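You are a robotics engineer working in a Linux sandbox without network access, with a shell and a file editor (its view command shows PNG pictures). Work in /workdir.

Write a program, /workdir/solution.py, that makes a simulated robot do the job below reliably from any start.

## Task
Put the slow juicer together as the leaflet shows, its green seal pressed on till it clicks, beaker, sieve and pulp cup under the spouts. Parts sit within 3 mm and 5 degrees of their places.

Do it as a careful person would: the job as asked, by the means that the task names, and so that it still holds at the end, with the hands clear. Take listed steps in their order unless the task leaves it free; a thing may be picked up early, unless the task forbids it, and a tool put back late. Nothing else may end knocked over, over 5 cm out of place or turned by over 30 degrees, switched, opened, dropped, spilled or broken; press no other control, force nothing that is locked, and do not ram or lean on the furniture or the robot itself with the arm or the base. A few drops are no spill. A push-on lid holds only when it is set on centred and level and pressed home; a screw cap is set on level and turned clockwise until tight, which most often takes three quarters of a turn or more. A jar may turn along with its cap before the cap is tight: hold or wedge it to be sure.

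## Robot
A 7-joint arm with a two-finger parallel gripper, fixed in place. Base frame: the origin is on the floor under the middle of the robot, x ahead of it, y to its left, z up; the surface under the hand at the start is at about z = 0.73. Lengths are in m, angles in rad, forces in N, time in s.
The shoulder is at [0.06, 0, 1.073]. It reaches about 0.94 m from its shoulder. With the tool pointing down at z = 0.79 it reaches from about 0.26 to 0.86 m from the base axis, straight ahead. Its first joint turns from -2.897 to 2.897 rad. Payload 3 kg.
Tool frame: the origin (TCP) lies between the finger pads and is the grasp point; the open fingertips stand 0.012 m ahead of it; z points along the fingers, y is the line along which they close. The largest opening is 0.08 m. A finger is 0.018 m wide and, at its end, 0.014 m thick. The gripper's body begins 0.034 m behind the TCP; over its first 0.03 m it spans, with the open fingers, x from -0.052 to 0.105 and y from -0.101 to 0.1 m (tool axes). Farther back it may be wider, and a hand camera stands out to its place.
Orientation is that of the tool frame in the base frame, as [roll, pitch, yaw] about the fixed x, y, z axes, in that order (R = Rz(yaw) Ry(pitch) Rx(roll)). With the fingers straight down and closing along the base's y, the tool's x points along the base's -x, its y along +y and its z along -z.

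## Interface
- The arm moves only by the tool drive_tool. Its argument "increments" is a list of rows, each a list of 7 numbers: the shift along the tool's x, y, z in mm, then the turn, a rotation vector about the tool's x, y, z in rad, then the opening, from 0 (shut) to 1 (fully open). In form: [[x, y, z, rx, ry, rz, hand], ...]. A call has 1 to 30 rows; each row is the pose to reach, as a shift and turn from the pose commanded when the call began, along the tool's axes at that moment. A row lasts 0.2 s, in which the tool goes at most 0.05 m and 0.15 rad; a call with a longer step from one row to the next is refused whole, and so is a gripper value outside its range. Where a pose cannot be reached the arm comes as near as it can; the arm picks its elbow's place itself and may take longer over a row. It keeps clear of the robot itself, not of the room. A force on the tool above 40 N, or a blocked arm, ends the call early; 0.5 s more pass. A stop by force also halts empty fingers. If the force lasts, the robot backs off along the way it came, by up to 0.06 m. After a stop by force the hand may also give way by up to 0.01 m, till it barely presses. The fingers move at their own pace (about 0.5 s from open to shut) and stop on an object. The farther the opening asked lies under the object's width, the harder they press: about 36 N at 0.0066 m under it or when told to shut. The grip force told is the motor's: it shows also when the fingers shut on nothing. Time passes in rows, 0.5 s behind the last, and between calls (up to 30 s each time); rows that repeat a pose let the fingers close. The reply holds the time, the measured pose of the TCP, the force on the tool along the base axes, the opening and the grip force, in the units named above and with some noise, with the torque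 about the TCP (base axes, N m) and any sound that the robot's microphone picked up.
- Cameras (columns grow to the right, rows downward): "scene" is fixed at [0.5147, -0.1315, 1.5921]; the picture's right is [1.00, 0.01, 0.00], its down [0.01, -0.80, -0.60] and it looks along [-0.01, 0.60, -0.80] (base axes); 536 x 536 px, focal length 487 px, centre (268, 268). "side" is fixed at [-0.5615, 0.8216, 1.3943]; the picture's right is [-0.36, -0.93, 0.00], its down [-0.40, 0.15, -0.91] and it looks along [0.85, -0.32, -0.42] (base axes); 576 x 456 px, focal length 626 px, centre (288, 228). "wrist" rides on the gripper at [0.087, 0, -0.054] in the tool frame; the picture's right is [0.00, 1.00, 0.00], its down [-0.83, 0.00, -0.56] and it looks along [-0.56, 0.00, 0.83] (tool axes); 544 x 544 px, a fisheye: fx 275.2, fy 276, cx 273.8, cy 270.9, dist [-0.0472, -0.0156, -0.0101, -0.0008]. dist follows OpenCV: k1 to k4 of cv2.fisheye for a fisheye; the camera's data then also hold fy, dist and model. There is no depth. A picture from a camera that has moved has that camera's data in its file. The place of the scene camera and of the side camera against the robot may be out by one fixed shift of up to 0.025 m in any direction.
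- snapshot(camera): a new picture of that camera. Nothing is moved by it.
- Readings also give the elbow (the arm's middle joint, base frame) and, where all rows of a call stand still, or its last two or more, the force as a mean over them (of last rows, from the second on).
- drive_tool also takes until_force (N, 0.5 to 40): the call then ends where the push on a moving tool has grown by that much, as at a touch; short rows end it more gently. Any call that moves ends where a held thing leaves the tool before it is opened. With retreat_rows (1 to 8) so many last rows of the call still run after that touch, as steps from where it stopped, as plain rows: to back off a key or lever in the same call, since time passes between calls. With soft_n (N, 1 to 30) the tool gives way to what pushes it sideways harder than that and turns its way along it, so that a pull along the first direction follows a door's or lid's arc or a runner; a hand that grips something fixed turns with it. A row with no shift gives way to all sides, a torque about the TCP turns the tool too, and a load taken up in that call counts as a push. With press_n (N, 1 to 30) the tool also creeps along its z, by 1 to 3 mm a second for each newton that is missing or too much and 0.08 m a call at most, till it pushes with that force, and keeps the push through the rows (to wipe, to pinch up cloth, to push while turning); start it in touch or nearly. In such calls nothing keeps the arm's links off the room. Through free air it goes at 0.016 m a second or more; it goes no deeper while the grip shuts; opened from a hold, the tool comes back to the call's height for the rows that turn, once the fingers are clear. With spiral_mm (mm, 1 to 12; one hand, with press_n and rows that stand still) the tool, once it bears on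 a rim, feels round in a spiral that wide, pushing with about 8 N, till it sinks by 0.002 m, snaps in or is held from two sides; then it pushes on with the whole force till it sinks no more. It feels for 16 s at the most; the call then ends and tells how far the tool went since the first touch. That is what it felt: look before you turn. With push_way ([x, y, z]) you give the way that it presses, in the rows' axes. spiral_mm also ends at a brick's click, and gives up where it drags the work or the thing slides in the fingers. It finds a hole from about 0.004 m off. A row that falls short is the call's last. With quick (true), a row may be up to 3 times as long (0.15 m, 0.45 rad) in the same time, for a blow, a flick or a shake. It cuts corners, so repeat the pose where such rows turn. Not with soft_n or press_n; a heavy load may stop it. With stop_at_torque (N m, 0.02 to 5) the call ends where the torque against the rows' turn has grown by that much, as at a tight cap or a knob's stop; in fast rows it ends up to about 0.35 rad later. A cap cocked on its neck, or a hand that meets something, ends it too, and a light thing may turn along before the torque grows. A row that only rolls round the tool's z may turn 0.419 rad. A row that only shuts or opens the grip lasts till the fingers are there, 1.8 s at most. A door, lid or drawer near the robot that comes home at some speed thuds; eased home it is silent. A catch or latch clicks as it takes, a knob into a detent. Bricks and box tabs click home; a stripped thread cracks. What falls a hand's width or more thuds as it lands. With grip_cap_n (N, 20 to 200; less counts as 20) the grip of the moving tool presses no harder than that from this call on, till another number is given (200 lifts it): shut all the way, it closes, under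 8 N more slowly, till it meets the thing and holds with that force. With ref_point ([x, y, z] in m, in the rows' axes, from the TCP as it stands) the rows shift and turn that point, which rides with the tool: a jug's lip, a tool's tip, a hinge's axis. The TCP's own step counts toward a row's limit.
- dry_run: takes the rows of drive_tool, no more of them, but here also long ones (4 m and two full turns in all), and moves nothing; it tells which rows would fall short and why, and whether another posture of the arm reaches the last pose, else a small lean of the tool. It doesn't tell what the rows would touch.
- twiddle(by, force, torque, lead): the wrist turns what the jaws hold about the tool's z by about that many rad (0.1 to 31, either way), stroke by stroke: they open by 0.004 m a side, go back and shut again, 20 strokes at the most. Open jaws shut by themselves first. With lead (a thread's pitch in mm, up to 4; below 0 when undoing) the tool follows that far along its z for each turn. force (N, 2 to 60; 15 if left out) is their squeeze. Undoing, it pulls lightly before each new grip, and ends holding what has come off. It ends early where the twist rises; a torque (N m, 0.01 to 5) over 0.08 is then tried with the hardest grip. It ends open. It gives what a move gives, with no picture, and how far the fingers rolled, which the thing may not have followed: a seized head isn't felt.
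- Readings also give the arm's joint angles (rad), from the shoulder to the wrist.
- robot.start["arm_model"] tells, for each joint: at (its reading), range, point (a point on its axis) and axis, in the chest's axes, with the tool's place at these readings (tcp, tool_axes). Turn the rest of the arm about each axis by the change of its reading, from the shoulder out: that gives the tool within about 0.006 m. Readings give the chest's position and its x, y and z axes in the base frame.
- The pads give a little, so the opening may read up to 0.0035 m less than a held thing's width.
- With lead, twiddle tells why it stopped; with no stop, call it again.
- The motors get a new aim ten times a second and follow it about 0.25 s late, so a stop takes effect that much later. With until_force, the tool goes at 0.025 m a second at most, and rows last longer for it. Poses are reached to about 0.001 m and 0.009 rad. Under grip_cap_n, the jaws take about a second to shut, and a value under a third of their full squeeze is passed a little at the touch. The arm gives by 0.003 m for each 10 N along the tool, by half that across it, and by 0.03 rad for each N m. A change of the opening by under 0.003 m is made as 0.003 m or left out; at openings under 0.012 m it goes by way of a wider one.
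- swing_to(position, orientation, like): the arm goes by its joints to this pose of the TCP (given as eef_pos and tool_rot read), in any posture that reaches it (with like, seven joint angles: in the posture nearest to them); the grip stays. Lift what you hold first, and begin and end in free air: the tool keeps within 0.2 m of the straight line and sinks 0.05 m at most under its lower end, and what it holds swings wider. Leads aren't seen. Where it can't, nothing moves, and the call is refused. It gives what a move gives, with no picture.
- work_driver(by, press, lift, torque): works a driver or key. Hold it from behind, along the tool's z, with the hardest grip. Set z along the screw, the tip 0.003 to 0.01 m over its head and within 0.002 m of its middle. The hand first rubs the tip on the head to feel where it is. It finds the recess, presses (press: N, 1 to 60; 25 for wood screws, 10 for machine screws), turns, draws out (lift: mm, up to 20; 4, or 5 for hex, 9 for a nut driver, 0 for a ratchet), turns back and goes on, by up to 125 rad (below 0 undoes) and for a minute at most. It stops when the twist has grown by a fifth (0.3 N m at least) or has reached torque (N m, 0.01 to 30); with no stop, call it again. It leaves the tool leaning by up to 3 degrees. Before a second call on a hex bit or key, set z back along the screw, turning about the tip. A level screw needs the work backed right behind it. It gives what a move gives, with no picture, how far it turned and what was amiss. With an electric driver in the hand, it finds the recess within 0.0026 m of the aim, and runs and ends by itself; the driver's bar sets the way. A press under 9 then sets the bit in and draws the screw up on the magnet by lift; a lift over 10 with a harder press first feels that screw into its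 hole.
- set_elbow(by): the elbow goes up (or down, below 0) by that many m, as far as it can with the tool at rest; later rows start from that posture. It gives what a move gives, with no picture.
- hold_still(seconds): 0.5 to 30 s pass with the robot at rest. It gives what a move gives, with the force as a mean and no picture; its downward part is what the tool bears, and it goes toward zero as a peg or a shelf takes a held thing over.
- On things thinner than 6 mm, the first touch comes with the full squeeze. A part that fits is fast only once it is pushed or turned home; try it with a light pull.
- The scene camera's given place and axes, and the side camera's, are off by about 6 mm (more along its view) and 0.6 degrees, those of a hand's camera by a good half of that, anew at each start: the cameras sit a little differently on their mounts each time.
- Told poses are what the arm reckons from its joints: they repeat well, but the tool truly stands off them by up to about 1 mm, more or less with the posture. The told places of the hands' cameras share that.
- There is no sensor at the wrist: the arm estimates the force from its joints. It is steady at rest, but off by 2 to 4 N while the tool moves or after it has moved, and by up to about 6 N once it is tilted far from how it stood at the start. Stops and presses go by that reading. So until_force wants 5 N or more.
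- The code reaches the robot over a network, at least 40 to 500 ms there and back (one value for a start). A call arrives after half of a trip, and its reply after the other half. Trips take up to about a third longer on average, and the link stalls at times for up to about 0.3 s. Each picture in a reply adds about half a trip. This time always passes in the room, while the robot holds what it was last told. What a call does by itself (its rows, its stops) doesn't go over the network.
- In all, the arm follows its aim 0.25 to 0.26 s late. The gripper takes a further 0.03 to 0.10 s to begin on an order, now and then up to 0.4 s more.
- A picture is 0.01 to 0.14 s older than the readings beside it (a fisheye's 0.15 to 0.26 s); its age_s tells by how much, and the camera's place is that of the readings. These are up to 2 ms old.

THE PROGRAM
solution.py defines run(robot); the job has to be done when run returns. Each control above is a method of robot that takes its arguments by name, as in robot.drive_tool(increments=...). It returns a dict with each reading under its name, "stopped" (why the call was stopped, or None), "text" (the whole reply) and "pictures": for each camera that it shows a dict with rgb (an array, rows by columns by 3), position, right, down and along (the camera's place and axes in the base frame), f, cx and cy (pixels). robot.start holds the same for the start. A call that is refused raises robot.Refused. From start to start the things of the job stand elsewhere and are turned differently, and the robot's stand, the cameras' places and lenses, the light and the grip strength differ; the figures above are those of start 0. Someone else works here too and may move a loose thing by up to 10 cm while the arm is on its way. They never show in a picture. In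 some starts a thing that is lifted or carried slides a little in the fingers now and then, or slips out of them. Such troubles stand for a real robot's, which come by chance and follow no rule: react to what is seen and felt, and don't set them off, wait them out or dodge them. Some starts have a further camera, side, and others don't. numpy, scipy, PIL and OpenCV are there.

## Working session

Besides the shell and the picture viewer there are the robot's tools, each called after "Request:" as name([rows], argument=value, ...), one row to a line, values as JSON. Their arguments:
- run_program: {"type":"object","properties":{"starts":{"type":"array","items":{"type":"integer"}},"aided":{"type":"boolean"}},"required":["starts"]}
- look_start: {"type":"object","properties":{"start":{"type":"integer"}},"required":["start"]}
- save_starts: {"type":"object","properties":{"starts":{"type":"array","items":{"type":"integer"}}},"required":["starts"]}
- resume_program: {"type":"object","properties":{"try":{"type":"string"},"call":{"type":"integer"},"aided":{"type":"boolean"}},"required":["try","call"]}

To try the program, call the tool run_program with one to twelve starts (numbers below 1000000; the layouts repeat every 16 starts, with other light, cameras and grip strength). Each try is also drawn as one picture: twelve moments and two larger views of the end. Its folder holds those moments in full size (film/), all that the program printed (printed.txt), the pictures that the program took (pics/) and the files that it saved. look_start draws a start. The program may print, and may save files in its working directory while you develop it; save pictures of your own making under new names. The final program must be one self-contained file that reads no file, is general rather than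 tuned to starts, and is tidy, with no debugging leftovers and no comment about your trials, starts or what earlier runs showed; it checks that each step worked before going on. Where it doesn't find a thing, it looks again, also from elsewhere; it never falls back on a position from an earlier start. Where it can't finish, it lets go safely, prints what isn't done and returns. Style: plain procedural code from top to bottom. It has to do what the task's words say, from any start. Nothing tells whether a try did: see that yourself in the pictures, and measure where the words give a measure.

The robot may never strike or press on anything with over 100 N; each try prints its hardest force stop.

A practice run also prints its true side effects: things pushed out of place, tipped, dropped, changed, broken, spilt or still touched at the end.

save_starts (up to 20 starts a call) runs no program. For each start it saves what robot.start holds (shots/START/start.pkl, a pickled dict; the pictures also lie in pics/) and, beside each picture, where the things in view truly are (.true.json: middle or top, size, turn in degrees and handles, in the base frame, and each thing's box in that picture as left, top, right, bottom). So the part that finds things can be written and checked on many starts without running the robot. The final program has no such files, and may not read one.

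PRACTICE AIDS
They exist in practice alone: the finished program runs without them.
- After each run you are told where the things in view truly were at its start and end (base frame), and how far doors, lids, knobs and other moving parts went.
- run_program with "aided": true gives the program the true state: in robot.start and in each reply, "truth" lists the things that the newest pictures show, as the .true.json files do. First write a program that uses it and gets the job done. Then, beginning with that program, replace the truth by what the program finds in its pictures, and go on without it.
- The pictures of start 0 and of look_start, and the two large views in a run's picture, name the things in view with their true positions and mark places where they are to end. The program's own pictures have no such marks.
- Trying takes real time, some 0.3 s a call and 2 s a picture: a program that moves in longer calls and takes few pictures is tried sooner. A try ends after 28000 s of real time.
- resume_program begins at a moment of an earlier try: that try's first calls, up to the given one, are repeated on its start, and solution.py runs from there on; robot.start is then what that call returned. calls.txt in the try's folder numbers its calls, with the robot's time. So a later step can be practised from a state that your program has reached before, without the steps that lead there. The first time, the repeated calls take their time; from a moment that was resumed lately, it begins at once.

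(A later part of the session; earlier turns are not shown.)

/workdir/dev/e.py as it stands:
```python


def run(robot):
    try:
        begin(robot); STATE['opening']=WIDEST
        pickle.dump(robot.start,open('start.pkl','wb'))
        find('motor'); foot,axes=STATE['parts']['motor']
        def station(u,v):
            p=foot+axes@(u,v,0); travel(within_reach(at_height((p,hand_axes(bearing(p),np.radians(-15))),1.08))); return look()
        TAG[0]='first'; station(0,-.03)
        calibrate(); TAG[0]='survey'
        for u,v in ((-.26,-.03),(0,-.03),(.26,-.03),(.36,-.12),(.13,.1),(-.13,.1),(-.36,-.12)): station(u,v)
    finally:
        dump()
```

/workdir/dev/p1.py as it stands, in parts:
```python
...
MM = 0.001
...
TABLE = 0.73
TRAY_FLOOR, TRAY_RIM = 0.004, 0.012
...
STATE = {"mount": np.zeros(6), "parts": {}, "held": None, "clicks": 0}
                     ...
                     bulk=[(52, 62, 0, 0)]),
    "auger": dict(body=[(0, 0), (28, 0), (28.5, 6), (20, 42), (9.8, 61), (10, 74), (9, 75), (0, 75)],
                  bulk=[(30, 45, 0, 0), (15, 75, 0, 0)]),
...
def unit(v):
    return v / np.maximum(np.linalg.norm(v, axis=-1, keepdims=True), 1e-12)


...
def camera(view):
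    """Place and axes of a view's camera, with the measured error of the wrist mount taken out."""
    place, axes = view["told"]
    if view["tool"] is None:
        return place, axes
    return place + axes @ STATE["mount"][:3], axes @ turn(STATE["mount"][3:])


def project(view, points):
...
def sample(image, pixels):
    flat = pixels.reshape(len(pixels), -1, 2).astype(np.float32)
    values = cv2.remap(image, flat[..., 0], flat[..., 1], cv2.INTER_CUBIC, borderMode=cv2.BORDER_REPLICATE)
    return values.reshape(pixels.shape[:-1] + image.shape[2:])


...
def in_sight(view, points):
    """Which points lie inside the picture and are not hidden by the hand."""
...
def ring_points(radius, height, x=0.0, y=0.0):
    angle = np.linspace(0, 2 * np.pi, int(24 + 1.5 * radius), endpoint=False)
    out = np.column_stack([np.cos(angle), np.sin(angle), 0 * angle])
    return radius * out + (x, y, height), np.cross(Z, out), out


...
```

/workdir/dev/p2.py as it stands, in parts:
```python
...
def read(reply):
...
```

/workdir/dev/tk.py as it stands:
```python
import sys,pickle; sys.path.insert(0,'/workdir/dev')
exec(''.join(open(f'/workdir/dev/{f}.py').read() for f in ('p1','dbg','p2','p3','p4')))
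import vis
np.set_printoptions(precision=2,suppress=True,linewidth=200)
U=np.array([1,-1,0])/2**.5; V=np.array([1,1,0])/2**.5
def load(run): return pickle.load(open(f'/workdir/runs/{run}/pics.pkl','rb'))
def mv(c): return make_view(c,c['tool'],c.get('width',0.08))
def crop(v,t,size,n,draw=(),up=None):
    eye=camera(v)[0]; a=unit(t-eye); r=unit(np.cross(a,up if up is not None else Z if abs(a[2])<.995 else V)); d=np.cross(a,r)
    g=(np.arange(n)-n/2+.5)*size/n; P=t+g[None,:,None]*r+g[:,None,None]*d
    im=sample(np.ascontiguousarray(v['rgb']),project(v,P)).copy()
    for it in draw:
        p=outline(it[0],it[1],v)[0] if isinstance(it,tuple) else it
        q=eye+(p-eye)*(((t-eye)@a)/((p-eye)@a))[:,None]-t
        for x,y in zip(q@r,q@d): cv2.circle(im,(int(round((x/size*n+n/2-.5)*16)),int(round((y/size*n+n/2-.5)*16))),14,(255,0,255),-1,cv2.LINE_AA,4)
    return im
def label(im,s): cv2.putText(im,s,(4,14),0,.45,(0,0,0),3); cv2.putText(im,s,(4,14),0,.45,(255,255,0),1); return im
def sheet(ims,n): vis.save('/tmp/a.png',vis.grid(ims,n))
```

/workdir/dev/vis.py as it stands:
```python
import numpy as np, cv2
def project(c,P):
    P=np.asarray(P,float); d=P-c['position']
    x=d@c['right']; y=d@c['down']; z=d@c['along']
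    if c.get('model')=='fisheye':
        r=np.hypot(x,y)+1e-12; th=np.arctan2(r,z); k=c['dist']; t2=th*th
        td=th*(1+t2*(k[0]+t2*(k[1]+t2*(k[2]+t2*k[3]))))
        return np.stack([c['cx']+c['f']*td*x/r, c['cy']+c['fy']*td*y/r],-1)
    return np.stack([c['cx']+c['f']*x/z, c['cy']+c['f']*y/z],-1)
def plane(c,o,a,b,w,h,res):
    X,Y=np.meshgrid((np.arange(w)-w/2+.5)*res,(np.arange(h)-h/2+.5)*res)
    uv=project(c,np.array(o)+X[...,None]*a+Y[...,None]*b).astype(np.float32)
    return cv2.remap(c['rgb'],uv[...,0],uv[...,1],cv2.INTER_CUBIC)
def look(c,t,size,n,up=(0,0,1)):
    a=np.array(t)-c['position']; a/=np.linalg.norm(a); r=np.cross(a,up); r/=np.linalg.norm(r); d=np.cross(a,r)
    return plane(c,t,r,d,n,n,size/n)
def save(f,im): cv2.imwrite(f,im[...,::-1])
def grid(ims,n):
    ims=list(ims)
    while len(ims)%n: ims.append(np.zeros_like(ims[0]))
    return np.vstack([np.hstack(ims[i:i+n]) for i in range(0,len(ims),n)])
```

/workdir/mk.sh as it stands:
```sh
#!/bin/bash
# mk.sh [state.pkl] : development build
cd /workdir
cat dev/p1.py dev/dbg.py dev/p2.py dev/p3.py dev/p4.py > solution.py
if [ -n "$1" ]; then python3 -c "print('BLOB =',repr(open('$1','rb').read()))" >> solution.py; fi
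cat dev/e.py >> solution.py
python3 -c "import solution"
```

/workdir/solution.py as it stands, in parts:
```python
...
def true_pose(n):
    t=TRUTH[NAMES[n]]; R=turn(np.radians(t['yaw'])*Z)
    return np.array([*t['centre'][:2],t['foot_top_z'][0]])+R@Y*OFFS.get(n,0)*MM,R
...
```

Request:
run_program(starts=[16,17,18,19,20,23,24,27], aided=true)

```text
start 16: the program ran to its end; ended at 88 s after 61 calls; force stops 0; side effects: none; picture: runs/041_start16/film.png
truly, at the start (base frame, m): juicer motor middle [0.463, 0.392, 0.812], turned -45.0 degrees; juicer bowl middle [0.182, 0.521, 0.774], turned -45.0 degrees; wiper frame middle [0.243, 0.641, 0.762], turned -45.0 degrees; juicer strainer middle [0.358, 0.576, 0.765], turned -45.0 degrees; auger middle [0.617, 0.08, 0.771], turned -28.0 degrees; chute lid middle [0.535, 0.159, 0.781], turned -45.0 degrees; fruit pusher middle [0.778, 0.212, 0.773], turned -45.0 degrees; spout stopper middle [0.17, 0.372, 0.739], turned -41.0 degrees; juice beaker middle [0.603, 0.26, 0.775], turned -45.0 degrees; pulp cup middle [0.674, 0.175, 0.775], turned -45.0 degrees; froth sieve middle [0.738, 0.286, 0.747], turned -118.0 degrees; green seal middle [0.559, 0.64, 0.734], turned -107.0 degrees
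truly, at the end (base frame, m): juicer motor middle [0.463, 0.392, 0.812], turned -45.0 degrees; juicer bowl middle [0.182, 0.521, 0.774], turned -45.0 degrees; wiper frame middle [0.243, 0.641, 0.762], turned -45.0 degrees; juicer strainer middle [0.358, 0.576, 0.765], turned -45.0 degrees; auger middle [0.617, 0.08, 0.771], turned -28.0 degrees; chute lid middle [0.535, 0.159, 0.781], turned -45.0 degrees; fruit pusher middle [0.778, 0.212, 0.773], turned -45.0 degrees; spout stopper middle [0.17, 0.372, 0.739], turned -41.0 degrees; juice beaker middle [0.603, 0.26, 0.775], turned -45.0 degrees; pulp cup middle [0.674, 0.175, 0.775], turned -45.0 degrees; froth sieve middle [0.738, 0.286, 0.747], turned -118.0 degrees; green seal middle [0.559, 0.64, 0.734], turned -107.0 degrees; left draining tray middle [0.26, 0.568, 0.736], turned -45.0 degrees
   motor [470.5633 401.8383 729.8362] tilt [ 0. -0.] yaw -45.3 0.7723231 7 [ 0.1439 -1.9573 -5.3785 -2.8778 -1.1103  5.0354]

start 17: the program ran to its end; ended at 78 s after 61 calls; force stops 0; side effects: none; picture: runs/041_start17/film.png
truly, at the start (base frame, m): juicer motor middle [0.534, 0.392, 0.812], turned -45.0 degrees; juicer bowl middle [0.253, 0.521, 0.774], turned -45.0 degrees; wiper frame middle [0.313, 0.641, 0.762], turned -45.0 degrees; juicer strainer middle [0.429, 0.576, 0.765], turned -45.0 degrees; auger middle [0.687, 0.056, 0.771], turned -45.0 degrees; chute lid middle [0.606, 0.159, 0.781], turned -45.0 degrees; fruit pusher middle [0.849, 0.212, 0.773], turned -45.0 degrees; spout stopper middle [0.378, 0.477, 0.745], turned -45.0 degrees; juice beaker middle [0.674, 0.26, 0.775], turned -45.0 degrees; pulp cup middle [0.745, 0.175, 0.775], turned -45.0 degrees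; froth sieve middle [0.793, 0.3, 0.747], turned 145.0 degrees; green seal middle [0.366, 0.731, 0.738], turned -78.0 degrees
truly, at the end (base frame, m): juicer motor middle [0.534, 0.392, 0.812], turned -45.0 degrees; juicer bowl middle [0.253, 0.521, 0.774], turned -45.0 degrees; wiper frame middle [0.313, 0.641, 0.762], turned -45.0 degrees; juicer strainer middle [0.429, 0.576, 0.765], turned -45.0 degrees; auger middle [0.687, 0.056, 0.771], turned -45.0 degrees; chute lid middle [0.606, 0.159, 0.781], turned -45.0 degrees; fruit pusher middle [0.849, 0.212, 0.773], turned -45.0 degrees; spout stopper middle [0.378, 0.477, 0.745], turned -45.0 degrees; juice beaker middle [0.674, 0.26, 0.775], turned -45.0 degrees; pulp cup middle [0.745, 0.175, 0.775], turned -45.0 degrees; froth sieve middle [0.793, 0.3, 0.747], turned 145.0 degrees; green seal middle [0.366, 0.731, 0.738], turned -78.0 degrees; left draining tray middle [0.33, 0.568, 0.736], turned -45.0 degrees
truly, parts that move: coffee mill drawer slides from 0 (shut) to 70 (open) mm: -0 at the start, -0 to -0 on the way, -0 at the end
   motor [543.2257 400.6202 729.9646] tilt [-0.  0.] yaw -44.8 0.78502375 7 [ 4.2661 -2.659   0.9912 -0.3483  0.1718 -1.8582]

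start 18: the program ran to its end; ended at 85 s after 61 calls; force stops 0; side effects: none; picture: runs/041_start18/film.png
truly, at the start (base frame, m): juicer motor middle [0.392, 0.392, 0.812], turned -45.0 degrees; juicer bowl middle [0.111, 0.521, 0.774], turned -45.0 degrees; wiper frame middle [0.172, 0.641, 0.762], turned -45.0 degrees; juicer strainer middle [0.287, 0.576, 0.765], turned -45.0 degrees; auger middle [0.542, 0.048, 0.771], turned -46.0 degrees; chute lid middle [0.464, 0.153, 0.781], turned -47.0 degrees; fruit pusher middle [0.708, 0.2, 0.773], turned -46.0 degrees; spout stopper middle [0.157, 0.343, 0.741], turned -155.0 degrees; juice beaker middle [0.535, 0.252, 0.775], turned -46.0 degrees; pulp cup middle [0.631, 0.122, 0.775], turned 169.0 degrees; froth sieve middle [0.64, 0.283, 0.747], turned -46.0 degrees; green seal middle [0.342, 0.755, 0.734], turned 103.0 degrees; right draining tray middle [0.569, 0.18, 0.736], turned -46.0 degrees
truly, at the end (base frame, m): juicer motor middle [0.392, 0.392, 0.812], turned -45.0 degrees; juicer bowl middle [0.111, 0.521, 0.774], turned -45.0 degrees; wiper frame middle [0.172, 0.641, 0.762], turned -45.0 degrees; juicer strainer middle [0.287, 0.576, 0.765], turned -45.0 degrees; auger middle [0.542, 0.048, 0.771], turned -46.0 degrees; chute lid middle [0.464, 0.153, 0.781], turned -47.0 degrees; fruit pusher middle [0.708, 0.2, 0.773], turned -46.0 degrees; spout stopper middle [0.157, 0.343, 0.741], turned -155.0 degrees; juice beaker middle [0.535, 0.252, 0.775], turned -46.0 degrees; pulp cup middle [0.631, 0.122, 0.775], turned 169.0 degrees; froth sieve middle [0.64, 0.283, 0.747], turned -46.0 degrees; green seal middle [0.342, 0.755, 0.734], turned 103.0 degrees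; left draining tray middle [0.189, 0.568, 0.736], turned -45.0 degrees
truly, parts that move: coffee mill drawer slides from 0 (shut) to 70 (open) mm: -0 at the start, -0 to -0 on the way, -0 at the end
   motor [401.5169 402.6149 729.7928] tilt [0. 0.] yaw -44.8 0.8002699 7 [-1.2576  0.8396  2.428  -6.9903  1.2769 -4.6926]

start 19: the program ran to its end; ended at 77 s after 61 calls; force stops 0; side effects: none; picture: runs/041_start19/film.png
truly, at the start (base frame, m): juicer motor middle [0.534, 0.392, 0.812], turned -45.0 degrees; juicer bowl middle [0.253, 0.521, 0.774], turned -45.0 degrees; wiper frame middle [0.313, 0.641, 0.762], turned -45.0 degrees; juicer strainer middle [0.429, 0.576, 0.765], turned -45.0 degrees; auger middle [0.716, 0.073, 0.771], turned 7.0 degrees; chute lid middle [0.606, 0.159, 0.781], turned -45.0 degrees; fruit pusher middle [0.849, 0.212, 0.773], turned -45.0 degrees; spout stopper middle [0.378, 0.477, 0.745], turned -45.0 degrees; juice beaker middle [0.674, 0.26, 0.775], turned -45.0 degrees; pulp cup middle [0.771, 0.178, 0.775], turned 133.0 degrees; froth sieve middle [0.796, 0.303, 0.747], turned -170.0 degrees; green seal middle [0.531, 0.685, 0.734], turned 176.0 degrees
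truly, at the end (base frame, m): juicer motor middle [0.534, 0.392, 0.812], turned -45.0 degrees; juicer bowl middle [0.253, 0.521, 0.774], turned -45.0 degrees; wiper frame middle [0.313, 0.641, 0.762], turned -45.0 degrees; juicer strainer middle [0.429, 0.576, 0.765], turned -45.0 degrees; auger middle [0.716, 0.073, 0.771], turned 7.0 degrees; chute lid middle [0.606, 0.159, 0.781], turned -45.0 degrees; fruit pusher middle [0.849, 0.212, 0.773], turned -45.0 degrees; spout stopper middle [0.378, 0.477, 0.745], turned -45.0 degrees; juice beaker middle [0.674, 0.26, 0.775], turned -45.0 degrees; pulp cup middle [0.771, 0.178, 0.775], turned 133.0 degrees; froth sieve middle [0.796, 0.303, 0.747], turned -170.0 degrees; green seal middle [0.531, 0.685, 0.734], turned 176.0 degrees; left draining tray middle [0.33, 0.568, 0.736], turned -45.0 degrees
truly, parts that move: coffee mill drawer slides from 0 (shut) to 70 (open) mm: -0 at the start, -0 to -0 on the way, -0 at the end
   motor [542.0778 403.0477 729.9672] tilt [0. 0.] yaw -44.3 0.7815754 7 [  1.0183  -1.6365 -10.0746   0.1051  10.8487  -0.8932]

start 20: the program ran to its end; ended at 76 s after 61 calls; force stops 0; side effects: none; picture: runs/041_start20/film.png
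truly, at the start (base frame, m): juicer motor middle [0.498, 0.427, 0.812], turned -45.0 degrees; juicer bowl middle [0.217, 0.556, 0.774], turned -45.0 degrees; wiper frame middle [0.278, 0.677, 0.762], turned -45.0 degrees; juicer strainer middle [0.393, 0.611, 0.765], turned -45.0 degrees; auger middle [0.651, 0.091, 0.771], turned -45.0 degrees; chute lid middle [0.57, 0.194, 0.781], turned -45.0 degrees; fruit pusher middle [0.813, 0.247, 0.773], turned -45.0 degrees; spout stopper middle [0.252, 0.428, 0.745], turned -93.0 degrees; juice beaker middle [0.639, 0.295, 0.775], turned -45.0 degrees; pulp cup middle [0.703, 0.161, 0.775], turned -140.0 degrees; froth sieve middle [0.742, 0.328, 0.747], turned -45.0 degrees; green seal middle [0.438, 0.783, 0.734], turned -138.0 degrees
truly, at the end (base frame, m): juicer motor middle [0.498, 0.427, 0.812], turned -45.0 degrees; juicer bowl middle [0.217, 0.556, 0.774], turned -45.0 degrees; wiper frame middle [0.278, 0.677, 0.762], turned -45.0 degrees; juicer strainer middle [0.393, 0.611, 0.765], turned -45.0 degrees; auger middle [0.651, 0.091, 0.771], turned -45.0 degrees; chute lid middle [0.57, 0.194, 0.781], turned -45.0 degrees; fruit pusher middle [0.813, 0.247, 0.773], turned -45.0 degrees; spout stopper middle [0.252, 0.428, 0.745], turned -93.0 degrees; juice beaker middle [0.639, 0.295, 0.775], turned -45.0 degrees; pulp cup middle [0.703, 0.161, 0.775], turned -140.0 degrees; froth sieve middle [0.742, 0.328, 0.747], turned -45.0 degrees; green seal middle [0.438, 0.783, 0.734], turned -138.0 degrees; left draining tray middle [0.295, 0.603, 0.736], turned -45.0 degrees
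truly, parts that move: coffee mill drawer slides from 0 (shut) to 70 (open) mm: -0 at the start, -0 to -0 on the way, -0 at the end
   motor [507.4886 437.9333 730.0964] tilt [-0. -0.] yaw -44.3 0.78425676 7 [ -1.7558  -1.6401   1.5003  -8.3611  -2.6402 -11.8644]

start 23: the program ran to its end; ended at 91 s after 61 calls; force stops 0; side effects: none; picture: runs/041_start23/film.png
truly, at the start (base frame, m): juicer motor middle [0.534, 0.392, 0.812], turned -45.0 degrees; juicer bowl middle [0.253, 0.521, 0.774], turned -45.0 degrees; wiper frame middle [0.313, 0.641, 0.762], turned -45.0 degrees; juicer strainer middle [0.429, 0.576, 0.765], turned -45.0 degrees; auger middle [0.687, 0.056, 0.771], turned -45.0 degrees; chute lid middle [0.606, 0.159, 0.781], turned -45.0 degrees; fruit pusher middle [0.849, 0.212, 0.773], turned -45.0 degrees; spout stopper middle [0.287, 0.351, 0.741], turned 94.0 degrees; juice beaker middle [0.674, 0.26, 0.775], turned -45.0 degrees; pulp cup middle [0.745, 0.175, 0.775], turned -45.0 degrees; froth sieve middle [0.778, 0.293, 0.747], turned -45.0 degrees; green seal middle [0.56, 0.715, 0.734], turned -4.0 degrees; right draining tray middle [0.709, 0.189, 0.736], turned -45.0 degrees
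truly, at the end (base frame, m): juicer motor middle [0.534, 0.392, 0.812], turned -45.0 degrees; juicer bowl middle [0.253, 0.521, 0.774], turned -45.0 degrees; wiper frame middle [0.313, 0.641, 0.762], turned -45.0 degrees; juicer strainer middle [0.429, 0.576, 0.765], turned -45.0 degrees; auger middle [0.687, 0.056, 0.771], turned -45.0 degrees; chute lid middle [0.606, 0.159, 0.781], turned -45.0 degrees; fruit pusher middle [0.849, 0.212, 0.773], turned -45.0 degrees; spout stopper middle [0.287, 0.351, 0.741], turned 94.0 degrees; juice beaker middle [0.674, 0.26, 0.775], turned -45.0 degrees; pulp cup middle [0.745, 0.175, 0.775], turned -45.0 degrees; froth sieve middle [0.778, 0.293, 0.747], turned -45.0 degrees; green seal middle [0.56, 0.715, 0.734], turned -4.0 degrees; left draining tray middle [0.33, 0.568, 0.736], turned -45.0 degrees
truly, parts that move: coffee mill drawer slides from 0 (shut) to 70 (open) mm: -0 at the start, -0 to -0 on the way, -0 at the end
   motor [542.4751 401.0482 729.9265] tilt [-0.  0.] yaw -45.0 0.788581 7 [ 0.0405 -1.0972  4.7496 -3.2124  5.0943 -0.5616]

start 24: the program ran to its end; ended at 75 s after 61 calls; force stops 0; side effects: none; picture: runs/041_start24/film.png
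truly, at the start (base frame, m): juicer motor middle [0.534, 0.392, 0.812], turned -45.0 degrees; juicer bowl middle [0.253, 0.521, 0.774], turned -45.0 degrees; wiper frame middle [0.313, 0.641, 0.762], turned -45.0 degrees; juicer strainer middle [0.429, 0.576, 0.765], turned -45.0 degrees; auger middle [0.687, 0.056, 0.771], turned -45.0 degrees; chute lid middle [0.606, 0.159, 0.781], turned -45.0 degrees; fruit pusher middle [0.849, 0.212, 0.773], turned -45.0 degrees; spout stopper middle [0.322, 0.333, 0.741], turned 51.0 degrees; juice beaker middle [0.674, 0.26, 0.775], turned -45.0 degrees; pulp cup middle [0.752, 0.117, 0.775], turned 24.0 degrees; froth sieve middle [0.778, 0.293, 0.747], turned -45.0 degrees; green seal middle [0.39, 0.727, 0.738], turned -9.0 degrees; left draining tray middle [0.33, 0.568, 0.736], turned -45.0 degrees
truly, at the end (base frame, m): juicer motor middle [0.534, 0.392, 0.812], turned -45.0 degrees; juicer bowl middle [0.253, 0.521, 0.774], turned -45.0 degrees; wiper frame middle [0.313, 0.641, 0.762], turned -45.0 degrees; juicer strainer middle [0.429, 0.576, 0.765], turned -45.0 degrees; auger middle [0.687, 0.056, 0.771], turned -45.0 degrees; chute lid middle [0.606, 0.159, 0.781], turned -45.0 degrees; fruit pusher middle [0.849, 0.212, 0.773], turned -45.0 degrees; spout stopper middle [0.322, 0.333, 0.741], turned 51.0 degrees; juice beaker middle [0.674, 0.26, 0.775], turned -45.0 degrees; pulp cup middle [0.752, 0.117, 0.775], turned 24.0 degrees; froth sieve middle [0.778, 0.293, 0.747], turned -45.0 degrees; green seal middle [0.39, 0.727, 0.738], turned -9.0 degrees; left draining tray middle [0.33, 0.568, 0.736], turned -45.0 degrees
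truly, parts that move: coffee mill drawer slides from 0 (shut) to 70 (open) mm: -0 at the start, -0 to -0 on the way, -0 at the end
   motor [543.5248 402.0648 730.1298] tilt [0. 0.] yaw -44.8 0.80235034 7 [-4.3833  1.5726  9.1836 -7.194   0.7254 -4.8185]

start 27: the program ran to its end; ended at 77 s after 57 calls; force stops 0; side effects: none; picture: runs/041_start27/film.png
truly, at the start (base frame, m): juicer motor middle [0.534, 0.463, 0.812], turned -45.0 degrees; juicer bowl middle [0.253, 0.592, 0.774], turned -45.0 degrees; wiper frame middle [0.313, 0.712, 0.762], turned -45.0 degrees; juicer strainer middle [0.429, 0.646, 0.765], turned -45.0 degrees; auger middle [0.687, 0.127, 0.771], turned -45.0 degrees; chute lid middle [0.606, 0.229, 0.781], turned -45.0 degrees; fruit pusher middle [0.825, 0.228, 0.773], turned -132.0 degrees; spout stopper middle [0.378, 0.548, 0.745], turned -45.0 degrees; juice beaker middle [0.674, 0.33, 0.775], turned -45.0 degrees; pulp cup middle [0.745, 0.245, 0.775], turned -45.0 degrees; froth sieve middle [0.778, 0.363, 0.747], turned -45.0 degrees; green seal middle [0.55, 0.727, 0.734], turned -11.0 degrees; right draining tray middle [0.709, 0.259, 0.736], turned -45.0 degrees
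truly, at the end (base frame, m): juicer motor middle [0.534, 0.463, 0.812], turned -45.0 degrees; juicer bowl middle [0.253, 0.592, 0.774], turned -45.0 degrees; wiper frame middle [0.313, 0.712, 0.762], turned -45.0 degrees; juicer strainer middle [0.429, 0.646, 0.765], turned -45.0 degrees; auger middle [0.687, 0.127, 0.771], turned -45.0 degrees; chute lid middle [0.606, 0.229, 0.781], turned -45.0 degrees; fruit pusher middle [0.825, 0.228, 0.773], turned -132.0 degrees; spout stopper middle [0.378, 0.548, 0.745], turned -45.0 degrees; juice beaker middle [0.674, 0.33, 0.775], turned -45.0 degrees; pulp cup middle [0.745, 0.245, 0.775], turned -45.0 degrees; froth sieve middle [0.778, 0.363, 0.747], turned -45.0 degrees; green seal middle [0.55, 0.727, 0.734], turned -11.0 degrees; left draining tray middle [0.33, 0.639, 0.736], turned -45.0 degrees
   motor [543.2324 470.4733 729.8058] tilt [-0. -0.] yaw -44.7 0.7951441 6 [-0.9412  1.5058 -1.6862 -6.496   6.2232 -5.4995]
```

```bash
cd /workdir; sed -i 's/"auger": dict(body=\[(0, 0), (28, 0), (28.5, 6), (20, 42), (9.8, 61), (10, 74), (9, 75), (0, 75)\],/"auger": dict(body=[(0, 0), (27.2, 0), (28.6, 6.5), (19.2, 44), (10.3, 62), (10, 73.6), (8.8, 75), (0, 75)],/' dev/p1.py; python3 - <<'E'
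exec(open('dev/tk.py').read())
ims=[]
for s in (16,18,19,27):
    P=[c for c in load(f'041_start{s}') if c['name']=='survey']
    for c in P[:3]: ims.append(label(cv2.resize(c['rgb'],(420,420),interpolation=cv2.INTER_AREA),str(s)))
sheet(ims,3)
E
python3 - <<'E'
import json,glob
for s in range(16):
    seen={}
    for f in glob.glob(f'/workdir/shots/{s}/pics/*.true.json'):
        for t in json.load(open(f))['things']: seen[t['name']]=t
    print(s,[(n,t['tilt'],t['yaw'],t['centre']) for n,t in seen.items() if t['tilt']>3],[n for n in ('spout stopper','green seal') if n not in seen])
E
```

```text
0 [('spout stopper', 90, -41.0, [0.17, 0.372, 0.739])] []
1 [] []
2 [] []
3 [] []
4 [] []
5 [] []
6 [] []
7 [] []
8 [] []
9 [] []
10 [] []
11 [] []
12 [] []
13 [] []
14 [] []
15 [] []
```

View /tmp/a.png

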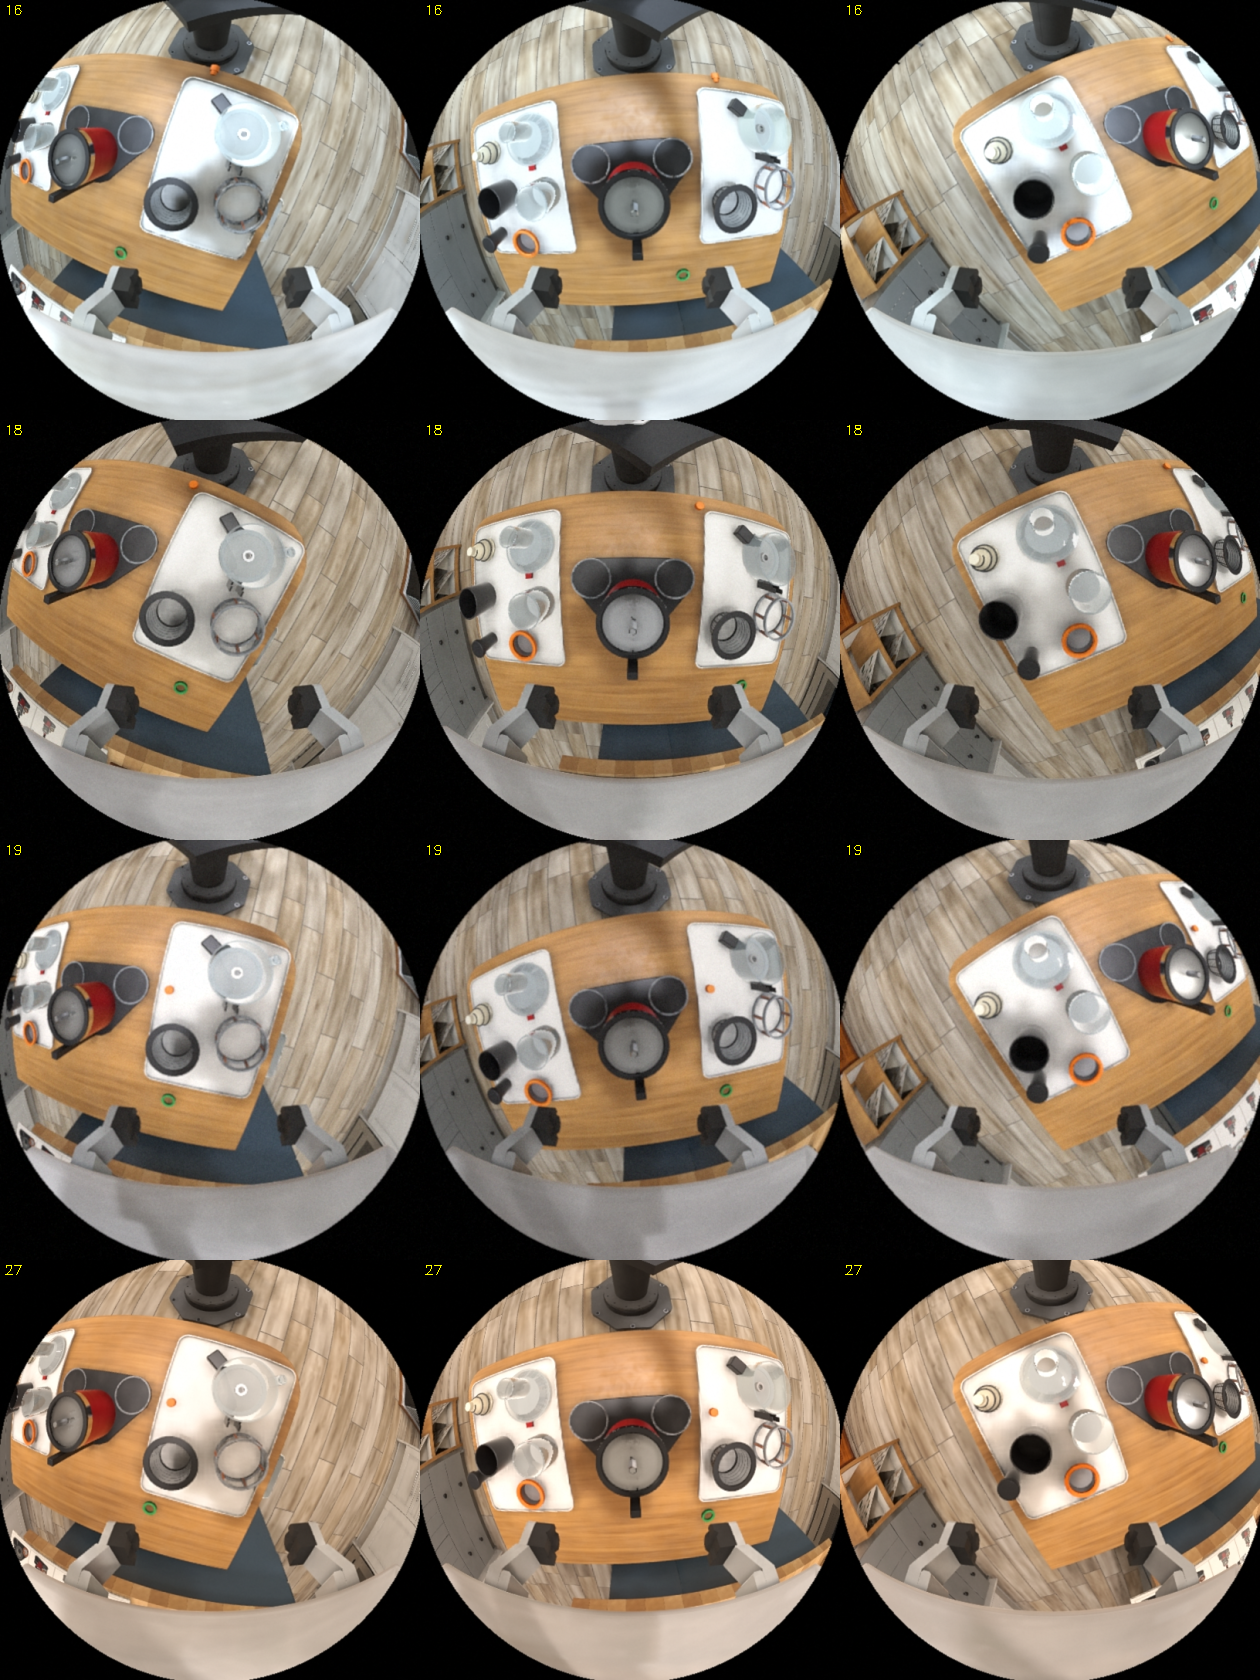

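```bash
cd /workdir; cat > dev/sv.py <<'E'
exec(open('/workdir/dev/tk.py').read())
def get(run,k=slice(0,3),tag='survey'):
    P=load(run); TRUTH.clear()
    for c in P:
        for t in c['truth'] or []: TRUTH[t['name']]=t
    S=[c for c in P if c['name']==tag]; STATE['mount']=S[0]['mount']; STATE['parts']={'motor':S[0]['parts']['motor']}
    return [mv(c) for c in S[k]]
RUNS=[f'041_start{s}' for s in (16,17,18,19,20,23,24,27)]
E
python3 - <<'E'
exec(open('dev/sv.py').read())
spots={'stopper':(3,22),'seal':(14.2,9),'sieve':(33.5,26),'auger':(5,75),'pusher':(12,78),'cup':(28,80),'strainer':(46,61),'frame':(48,56),'beaker':(20,70),'bowl':(35,10),'lid':(50,15),'motor':(51,128)}
res={}
for r in RUNS:
    vs=get(r)
    for v in vs:
        px=v['image'].reshape(-1,3); g=px.min(1); w=np.median(px[g>=np.percentile(g,92)],0); res.setdefault('white',[]).append(w/255)
        def add(n,p):
            k=in_sight(v,p)
            if k.sum()>.8*len(k): res.setdefault(n,[]).append(np.median(sample(v['image'],project(v,p[k])),0)/w)
        for n,(rad,z) in spots.items():
            p,R=true_pose(n)
            if np.linalg.norm((camera(v)[0]-p)[:2])<.33: add(n,p+ring_points(rad,z)[0]*MM)
        p,R=true_pose('lid'); add('tab',p+(ring_points(2,10,0,65)[0]*MM)@R.T)
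        p,R=true_pose('motor'); add('wood',p+(ring_points(30,0,0,-170)[0]*MM)@R.T)
        e=unit((camera(v)[0]-p)*(1,1,0))
        if np.linalg.norm((camera(v)[0]-p)[:2])>.15: add('red',p+.055*e+np.linspace(.03,.08,10)[:,None]*Z)
for n,a in res.items():
    a=np.array(a); m=a.max(1); q=lambda x: np.percentile(x,[0,15,50,85,100]).round(2)
    print(f'{n:9s}',len(a),'val',q(m),'G/R',q(a[:,1]/a[:,0]),'B/R',q(a[:,2]/a[:,0]))
E
```

```text
white     24 val [0.76 0.83 0.92 0.99 1.  ] G/R [0.93 0.95 0.98 1.01 1.05] B/R [0.87 0.88 0.96 1.01 1.07]
stopper   16 val [0.91 1.01 1.07 1.11 1.22] G/R [0.53 0.57 0.64 0.69 0.72] B/R [0.2  0.28 0.35 0.39 0.41]
strainer  16 val [0.26 0.28 0.3  0.33 0.34] G/R [0.93 0.99 1.   1.01 1.03] B/R [0.92 1.   1.03 1.05 1.09]
frame     8 val [0.55 0.56 0.62 0.66 0.67] G/R [0.95 1.   1.02 1.02 1.02] B/R [0.93 0.99 1.03 1.06 1.07]
bowl      16 val [0.76 0.8  0.91 0.96 0.97] G/R [0.99 1.03 1.04 1.05 1.05] B/R [0.98 1.04 1.07 1.08 1.09]
motor     24 val [0.18 0.21 0.31 0.33 0.35] G/R [0.91 0.95 0.99 1.   1.03] B/R [0.84 0.93 1.   1.02 1.08]
tab       23 val [0.51 0.66 0.8  0.85 0.96] G/R [0.28 0.35 0.45 0.69 0.85] B/R [0.28 0.36 0.48 0.72 0.85]
wood      24 val [0.85 0.88 0.89 0.92 0.93] G/R [0.75 0.77 0.78 0.79 0.81] B/R [0.5  0.51 0.56 0.6  0.67]
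red       16 val [0.43 0.5  0.53 0.58 0.67] G/R [0.17 0.18 0.21 0.22 0.25] B/R [0.18 0.2  0.22 0.24 0.25]
cup       12 val [0.06 0.06 0.07 0.1  0.1 ] G/R [0.83 0.9  0.99 1.03 1.05] B/R [0.79 0.85 1.02 1.08 1.1 ]
beaker    16 val [0.75 0.77 0.86 0.9  1.  ] G/R [0.99 1.03 1.04 1.04 1.06] B/R [0.98 1.04 1.05 1.07 1.08]
lid       16 val [0.78 0.79 0.84 0.88 0.97] G/R [1.   1.04 1.05 1.06 1.06] B/R [1.   1.06 1.07 1.09 1.09]
sieve     13 val [0.93 0.95 0.98 1.   1.01] G/R [0.55 0.56 0.58 0.62 0.63] B/R [0.24 0.24 0.29 0.33 0.33]
auger     8 val [1.02 1.06 1.1  1.13 1.15] G/R [0.98 0.99 1.   1.05 1.06] B/R [0.94 0.95 0.99 1.03 1.05]
pusher    8 val [0.19 0.2  0.21 0.22 0.24] G/R [0.94 0.97 1.   1.01 1.02] B/R [0.92 0.98 1.03 1.05 1.06]
seal      6 val [0.44 0.47 0.62 0.64 0.67] G/R [1.39 1.5  1.68 1.77 1.99] B/R [0.81 0.88 0.96 1.18 1.23]
```

```bash
cd /workdir; cat > dev/p1b.py <<'E'


# ---------------------------------------------------------------- finding the parts in pictures
# Brightness, green / red and blue / red of each paint against the picture's white: middle and spread.
PAINTS = {"orange": ((1.0, 0.57, 0.26), (0.5, 0.12, 0.14)), "green": ((0.55, 1.75, 1.0), (0.4, 0.35, 0.4)),
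          "red": ((0.6, 0.25, 0.25), (0.35, 0.16, 0.16)), "black": ((0.1, 1.0, 1.0), (0.17, 0.25, 0.25)),
          "dark": ((0.27, 1.0, 1.0), (0.13, 0.15, 0.15)), "grey": ((0.58, 1.0, 1.03), (0.18, 0.1, 0.12)),
          "pale": ((0.9, 1.0, 1.0), (0.3, 0.15, 0.22))}
# Circles round a part's axis that give it away: (an edge or a paint, radius, height, weight).
CUES = {
    "motor": [("edge", 55, 127, 1), ("edge", 46.5, 128, 1), ("dark", 51, 128, 1), ("red", 20, 60, 0.5)],
    "sieve": [("edge", 36.8, 24, 1), ("edge", 28, 22, 1), ("orange", 33, 25, 2), ("orange", 15, 20, -1)],
    "cup": [("edge", 36, 82, 2), ("black", 30, 82, 2), ("black", 42, 82, -0.5)],
    "strainer": [("edge", 51.9, 60, 1), ("edge", 39.3, 60, 1), ("dark", 46, 61, 2)],
    "pusher": [("edge", 21.7, 73, 2), ("dark", 13, 78, 2), ("dark", 29, 78, -1), ("black", 29, 78, -1)],
    "bowl": [("edge", 55.8, 75, 1), ("edge", 52.7, 10.5, 1), ("edge", 11, 22, 1), ("pale", 45, 75, 0.5)],
    "frame": [("edge", 50.4, 55, 1), ("edge", 46, 52, 1), ("edge", 46, 3, 1), ("grey", 48, 56, 1)],
    "lid": [("edge", 59.8, 10, 2), ("edge", 40.7, 24, 1), ("pale", 48, 18, 0.5), ("red", 65.5, 10, 12)],
    "beaker": [("edge", 35.9, 82, 1), ("edge", 33, 82, 1), ("edge", 35, 1, 1), ("pale", 28, 82, 1)],
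    "auger": [("edge", 28, 5, 1), ("edge", 20, 40, 1), ("edge", 10, 72, 1), ("pale", 5, 75, 1)],
    "seal": [("edge", 16.8, 6, 1), ("green", 14.2, 8, 3), ("green", 24, 8, -1)],
    "stopper": [("edge", 9, 16, 1), ("orange", 4, 16, 3), ("orange", 21, 16, -3)],
}
CELL = 2 * MM


def paint(view, colour):
    """How well each pixel of a view matches a paint."""
    if "tones" not in view:
        pixels = view["image"].reshape(-1, 3)
        lowest = pixels.min(1)
        balanced = (view["image"] + 4) / (np.median(pixels[lowest >= np.percentile(lowest, 92)], 0) + 4)
        view["tones"] = np.stack([balanced.max(-1), balanced[..., 1] / balanced[..., 0], balanced[..., 2] / balanced[..., 0]], -1)
    if colour not in view:
        middle, spread = PAINTS[colour]
        view[colour] = np.exp(-0.5 * (((view["tones"] - middle) / spread) ** 2).sum(-1)).astype(np.float32)
    return view[colour]


def cue_map(view, cue, grid):
    """How well a view shows a cue round each point of a level grid, and how much that view counts there."""
    kind, radius, height, _ = cue
    points = grid + height * MM * Z
    pixels, coarse = project(view, points), points[1::3, 1::3]
    steep = unit(camera(view)[0] - coarse)[..., 2] ** 4
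    trust = cv2.resize((in_sight(view, coarse) * steep).astype(np.float32), grid.shape[1::-1])
    span = int(radius * MM / CELL) + 3
    y, x = np.mgrid[-span:span + 1, -span:span + 1]
    ring = np.exp(-(np.hypot(x, y) - radius * MM / CELL) ** 2)
    ring, angle = ring / ring.sum(), 2 * np.arctan2(y, x)
    if kind == "edge":
        flat = sample(view["image"], pixels)
        dx, dy = (cv2.Scharr(flat, -1, *order) / 32 for order in ((1, 0), (0, 1)))
        size = (dx * dx + dy * dy).sum(-1) + 20
        layers = [((dx * dx - dy * dy).sum(-1) / size, ring * np.cos(angle)), (2 * (dx * dy).sum(-1) / size, ring * np.sin(angle))]
    else:
        layers = [(sample(paint(view, kind), pixels), ring)]
    return sum(cv2.filter2D(layer * trust, -1, kernel) for layer, kernel in layers), cv2.filter2D(trust, -1, ring)


def likely_places(name, views, middle, span):
    """The places on the table within a span of the middle that look most like a part, with their scores."""
    steps = np.arange(-span, span, CELL)
    grid = middle * (1, 1, 0) + steps[None, :, None] * X + steps[:, None, None] * Y + (TABLE + TRAY_FLOOR / 2) * Z
    score = 0
    for cue in CUES[name]:
        found, trust = np.sum([cue_map(view, cue, grid) for view in views], 0)
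        score = score + cue[3] * found / (trust + 0.03)
    score = score / sum(min(cue[3], 3) for cue in CUES[name] if cue[3] > 0)
    places = []
    for _ in range(4):
        best = np.unravel_index(score.argmax(), score.shape)
        places.append((score[best], grid[best]))
        score[np.linalg.norm(grid - grid[best], axis=-1) < 0.025] = -1
    return places
E
sed -i "s/for f in ('p1','dbg'/for f in ('p1','p1b','dbg'/" dev/tk.py; sed -i 's#dev/p1.py dev/dbg.py#dev/p1.py dev/p1b.py dev/dbg.py#' mk.sh
cat > /tmp/t1.py <<'E'
exec(open('/workdir/dev/sv.py').read())
import time
out={}
for r in RUNS:
    vs=get(r); t0=time.time()
    for n in CUES:
        pl=likely_places(n,vs,STATE['parts']['motor'][0],.5); tp=true_pose(n)[0]
        d=[np.linalg.norm((p-tp)[:2]) for s,p in pl]; good=[i for i in range(4) if d[i]<.012]
        out.setdefault(n,[]).append(f"{pl[good[0]][0]:.2f}/{max(pl[i][0] for i in range(4) if i not in good):.2f}({d[good[0]]*1000:.0f})" if good else f"MISS/{pl[0][0]:.2f}   ")
    print(r,round(time.time()-t0,1),end='; ')
print()
for n,o in out.items(): print(f'{n:9s}',' '.join(o))
E
python3 /tmp/t1.py
```

```text
041_start16 11.0; 041_start17 10.4; 041_start18 10.8; 041_start19 10.5; 041_start20 10.7; 041_start23 10.3; 041_start24 10.8; 041_start27 10.1; 
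motor     0.59/0.39(2) 0.59/0.31(2) 0.58/0.37(3) 0.56/0.30(4) 0.58/0.32(3) 0.58/0.31(2) 0.59/0.34(1) 0.56/0.30(3)
sieve     0.77/0.29(1) 0.86/0.27(1) 0.88/0.29(2) 0.83/0.25(4) 0.87/0.26(4) 0.87/0.28(2) 0.87/0.27(1) 0.84/0.28(1)
cup       0.87/0.40(2) 0.89/0.42(0) 0.88/0.43(3) 0.86/0.40(3) 0.87/0.40(3) 0.91/0.42(1) 0.88/0.42(2) 0.75/0.38(1)
strainer  0.77/0.42(1) 0.81/0.41(1) 0.84/0.46(2) 0.81/0.38(3) 0.81/0.39(1) 0.84/0.37(1) 0.83/0.40(2) 0.79/0.32(2)
pusher    0.71/0.39(1) 0.69/0.45(2) 0.74/0.39(3) 0.72/0.36(3) 0.73/0.37(3) 0.74/0.38(1) 0.75/0.39(2) 0.69/0.36(2)
bowl      0.65/0.40(3) 0.67/0.38(2) 0.63/0.40(3) 0.64/0.38(2) 0.62/0.39(1) 0.59/0.38(2) 0.65/0.41(1) 0.65/0.39(3)
frame     0.60/0.51(1) 0.71/0.52(0) 0.68/0.52(2) 0.69/0.55(2) 0.65/0.50(1) 0.69/0.51(1) 0.71/0.53(1) 0.65/0.50(2)
lid       MISS/0.54    0.35/0.48(1) 0.37/0.52(1) 0.34/0.46(2) 0.36/0.53(2) 0.35/0.54(2) 0.37/0.49(2) 0.37/0.55(3)
beaker    0.66/0.55(0) 0.67/0.55(2) 0.69/0.58(2) 0.62/0.55(2) 0.66/0.55(2) 0.67/0.56(3) 0.68/0.58(2) 0.68/0.57(4)
auger     0.65/0.45(2) 0.61/0.44(4) 0.65/0.47(4) 0.67/0.42(3) 0.60/0.44(5) 0.65/0.42(2) 0.64/0.44(3) 0.64/0.44(3)
seal      0.71/0.18(5) 0.73/0.18(1) 0.71/0.18(3) 0.68/0.18(5) 0.72/0.17(3) 0.72/0.18(2) 0.75/0.18(1) 0.73/0.17(5)
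stopper   0.58/0.46(2) 0.60/0.49(1) 0.78/0.50(2) 0.49/0.50(0) 0.75/0.50(1) 0.62/0.53(1) 0.65/0.50(2) 0.51/0.48(4)
```

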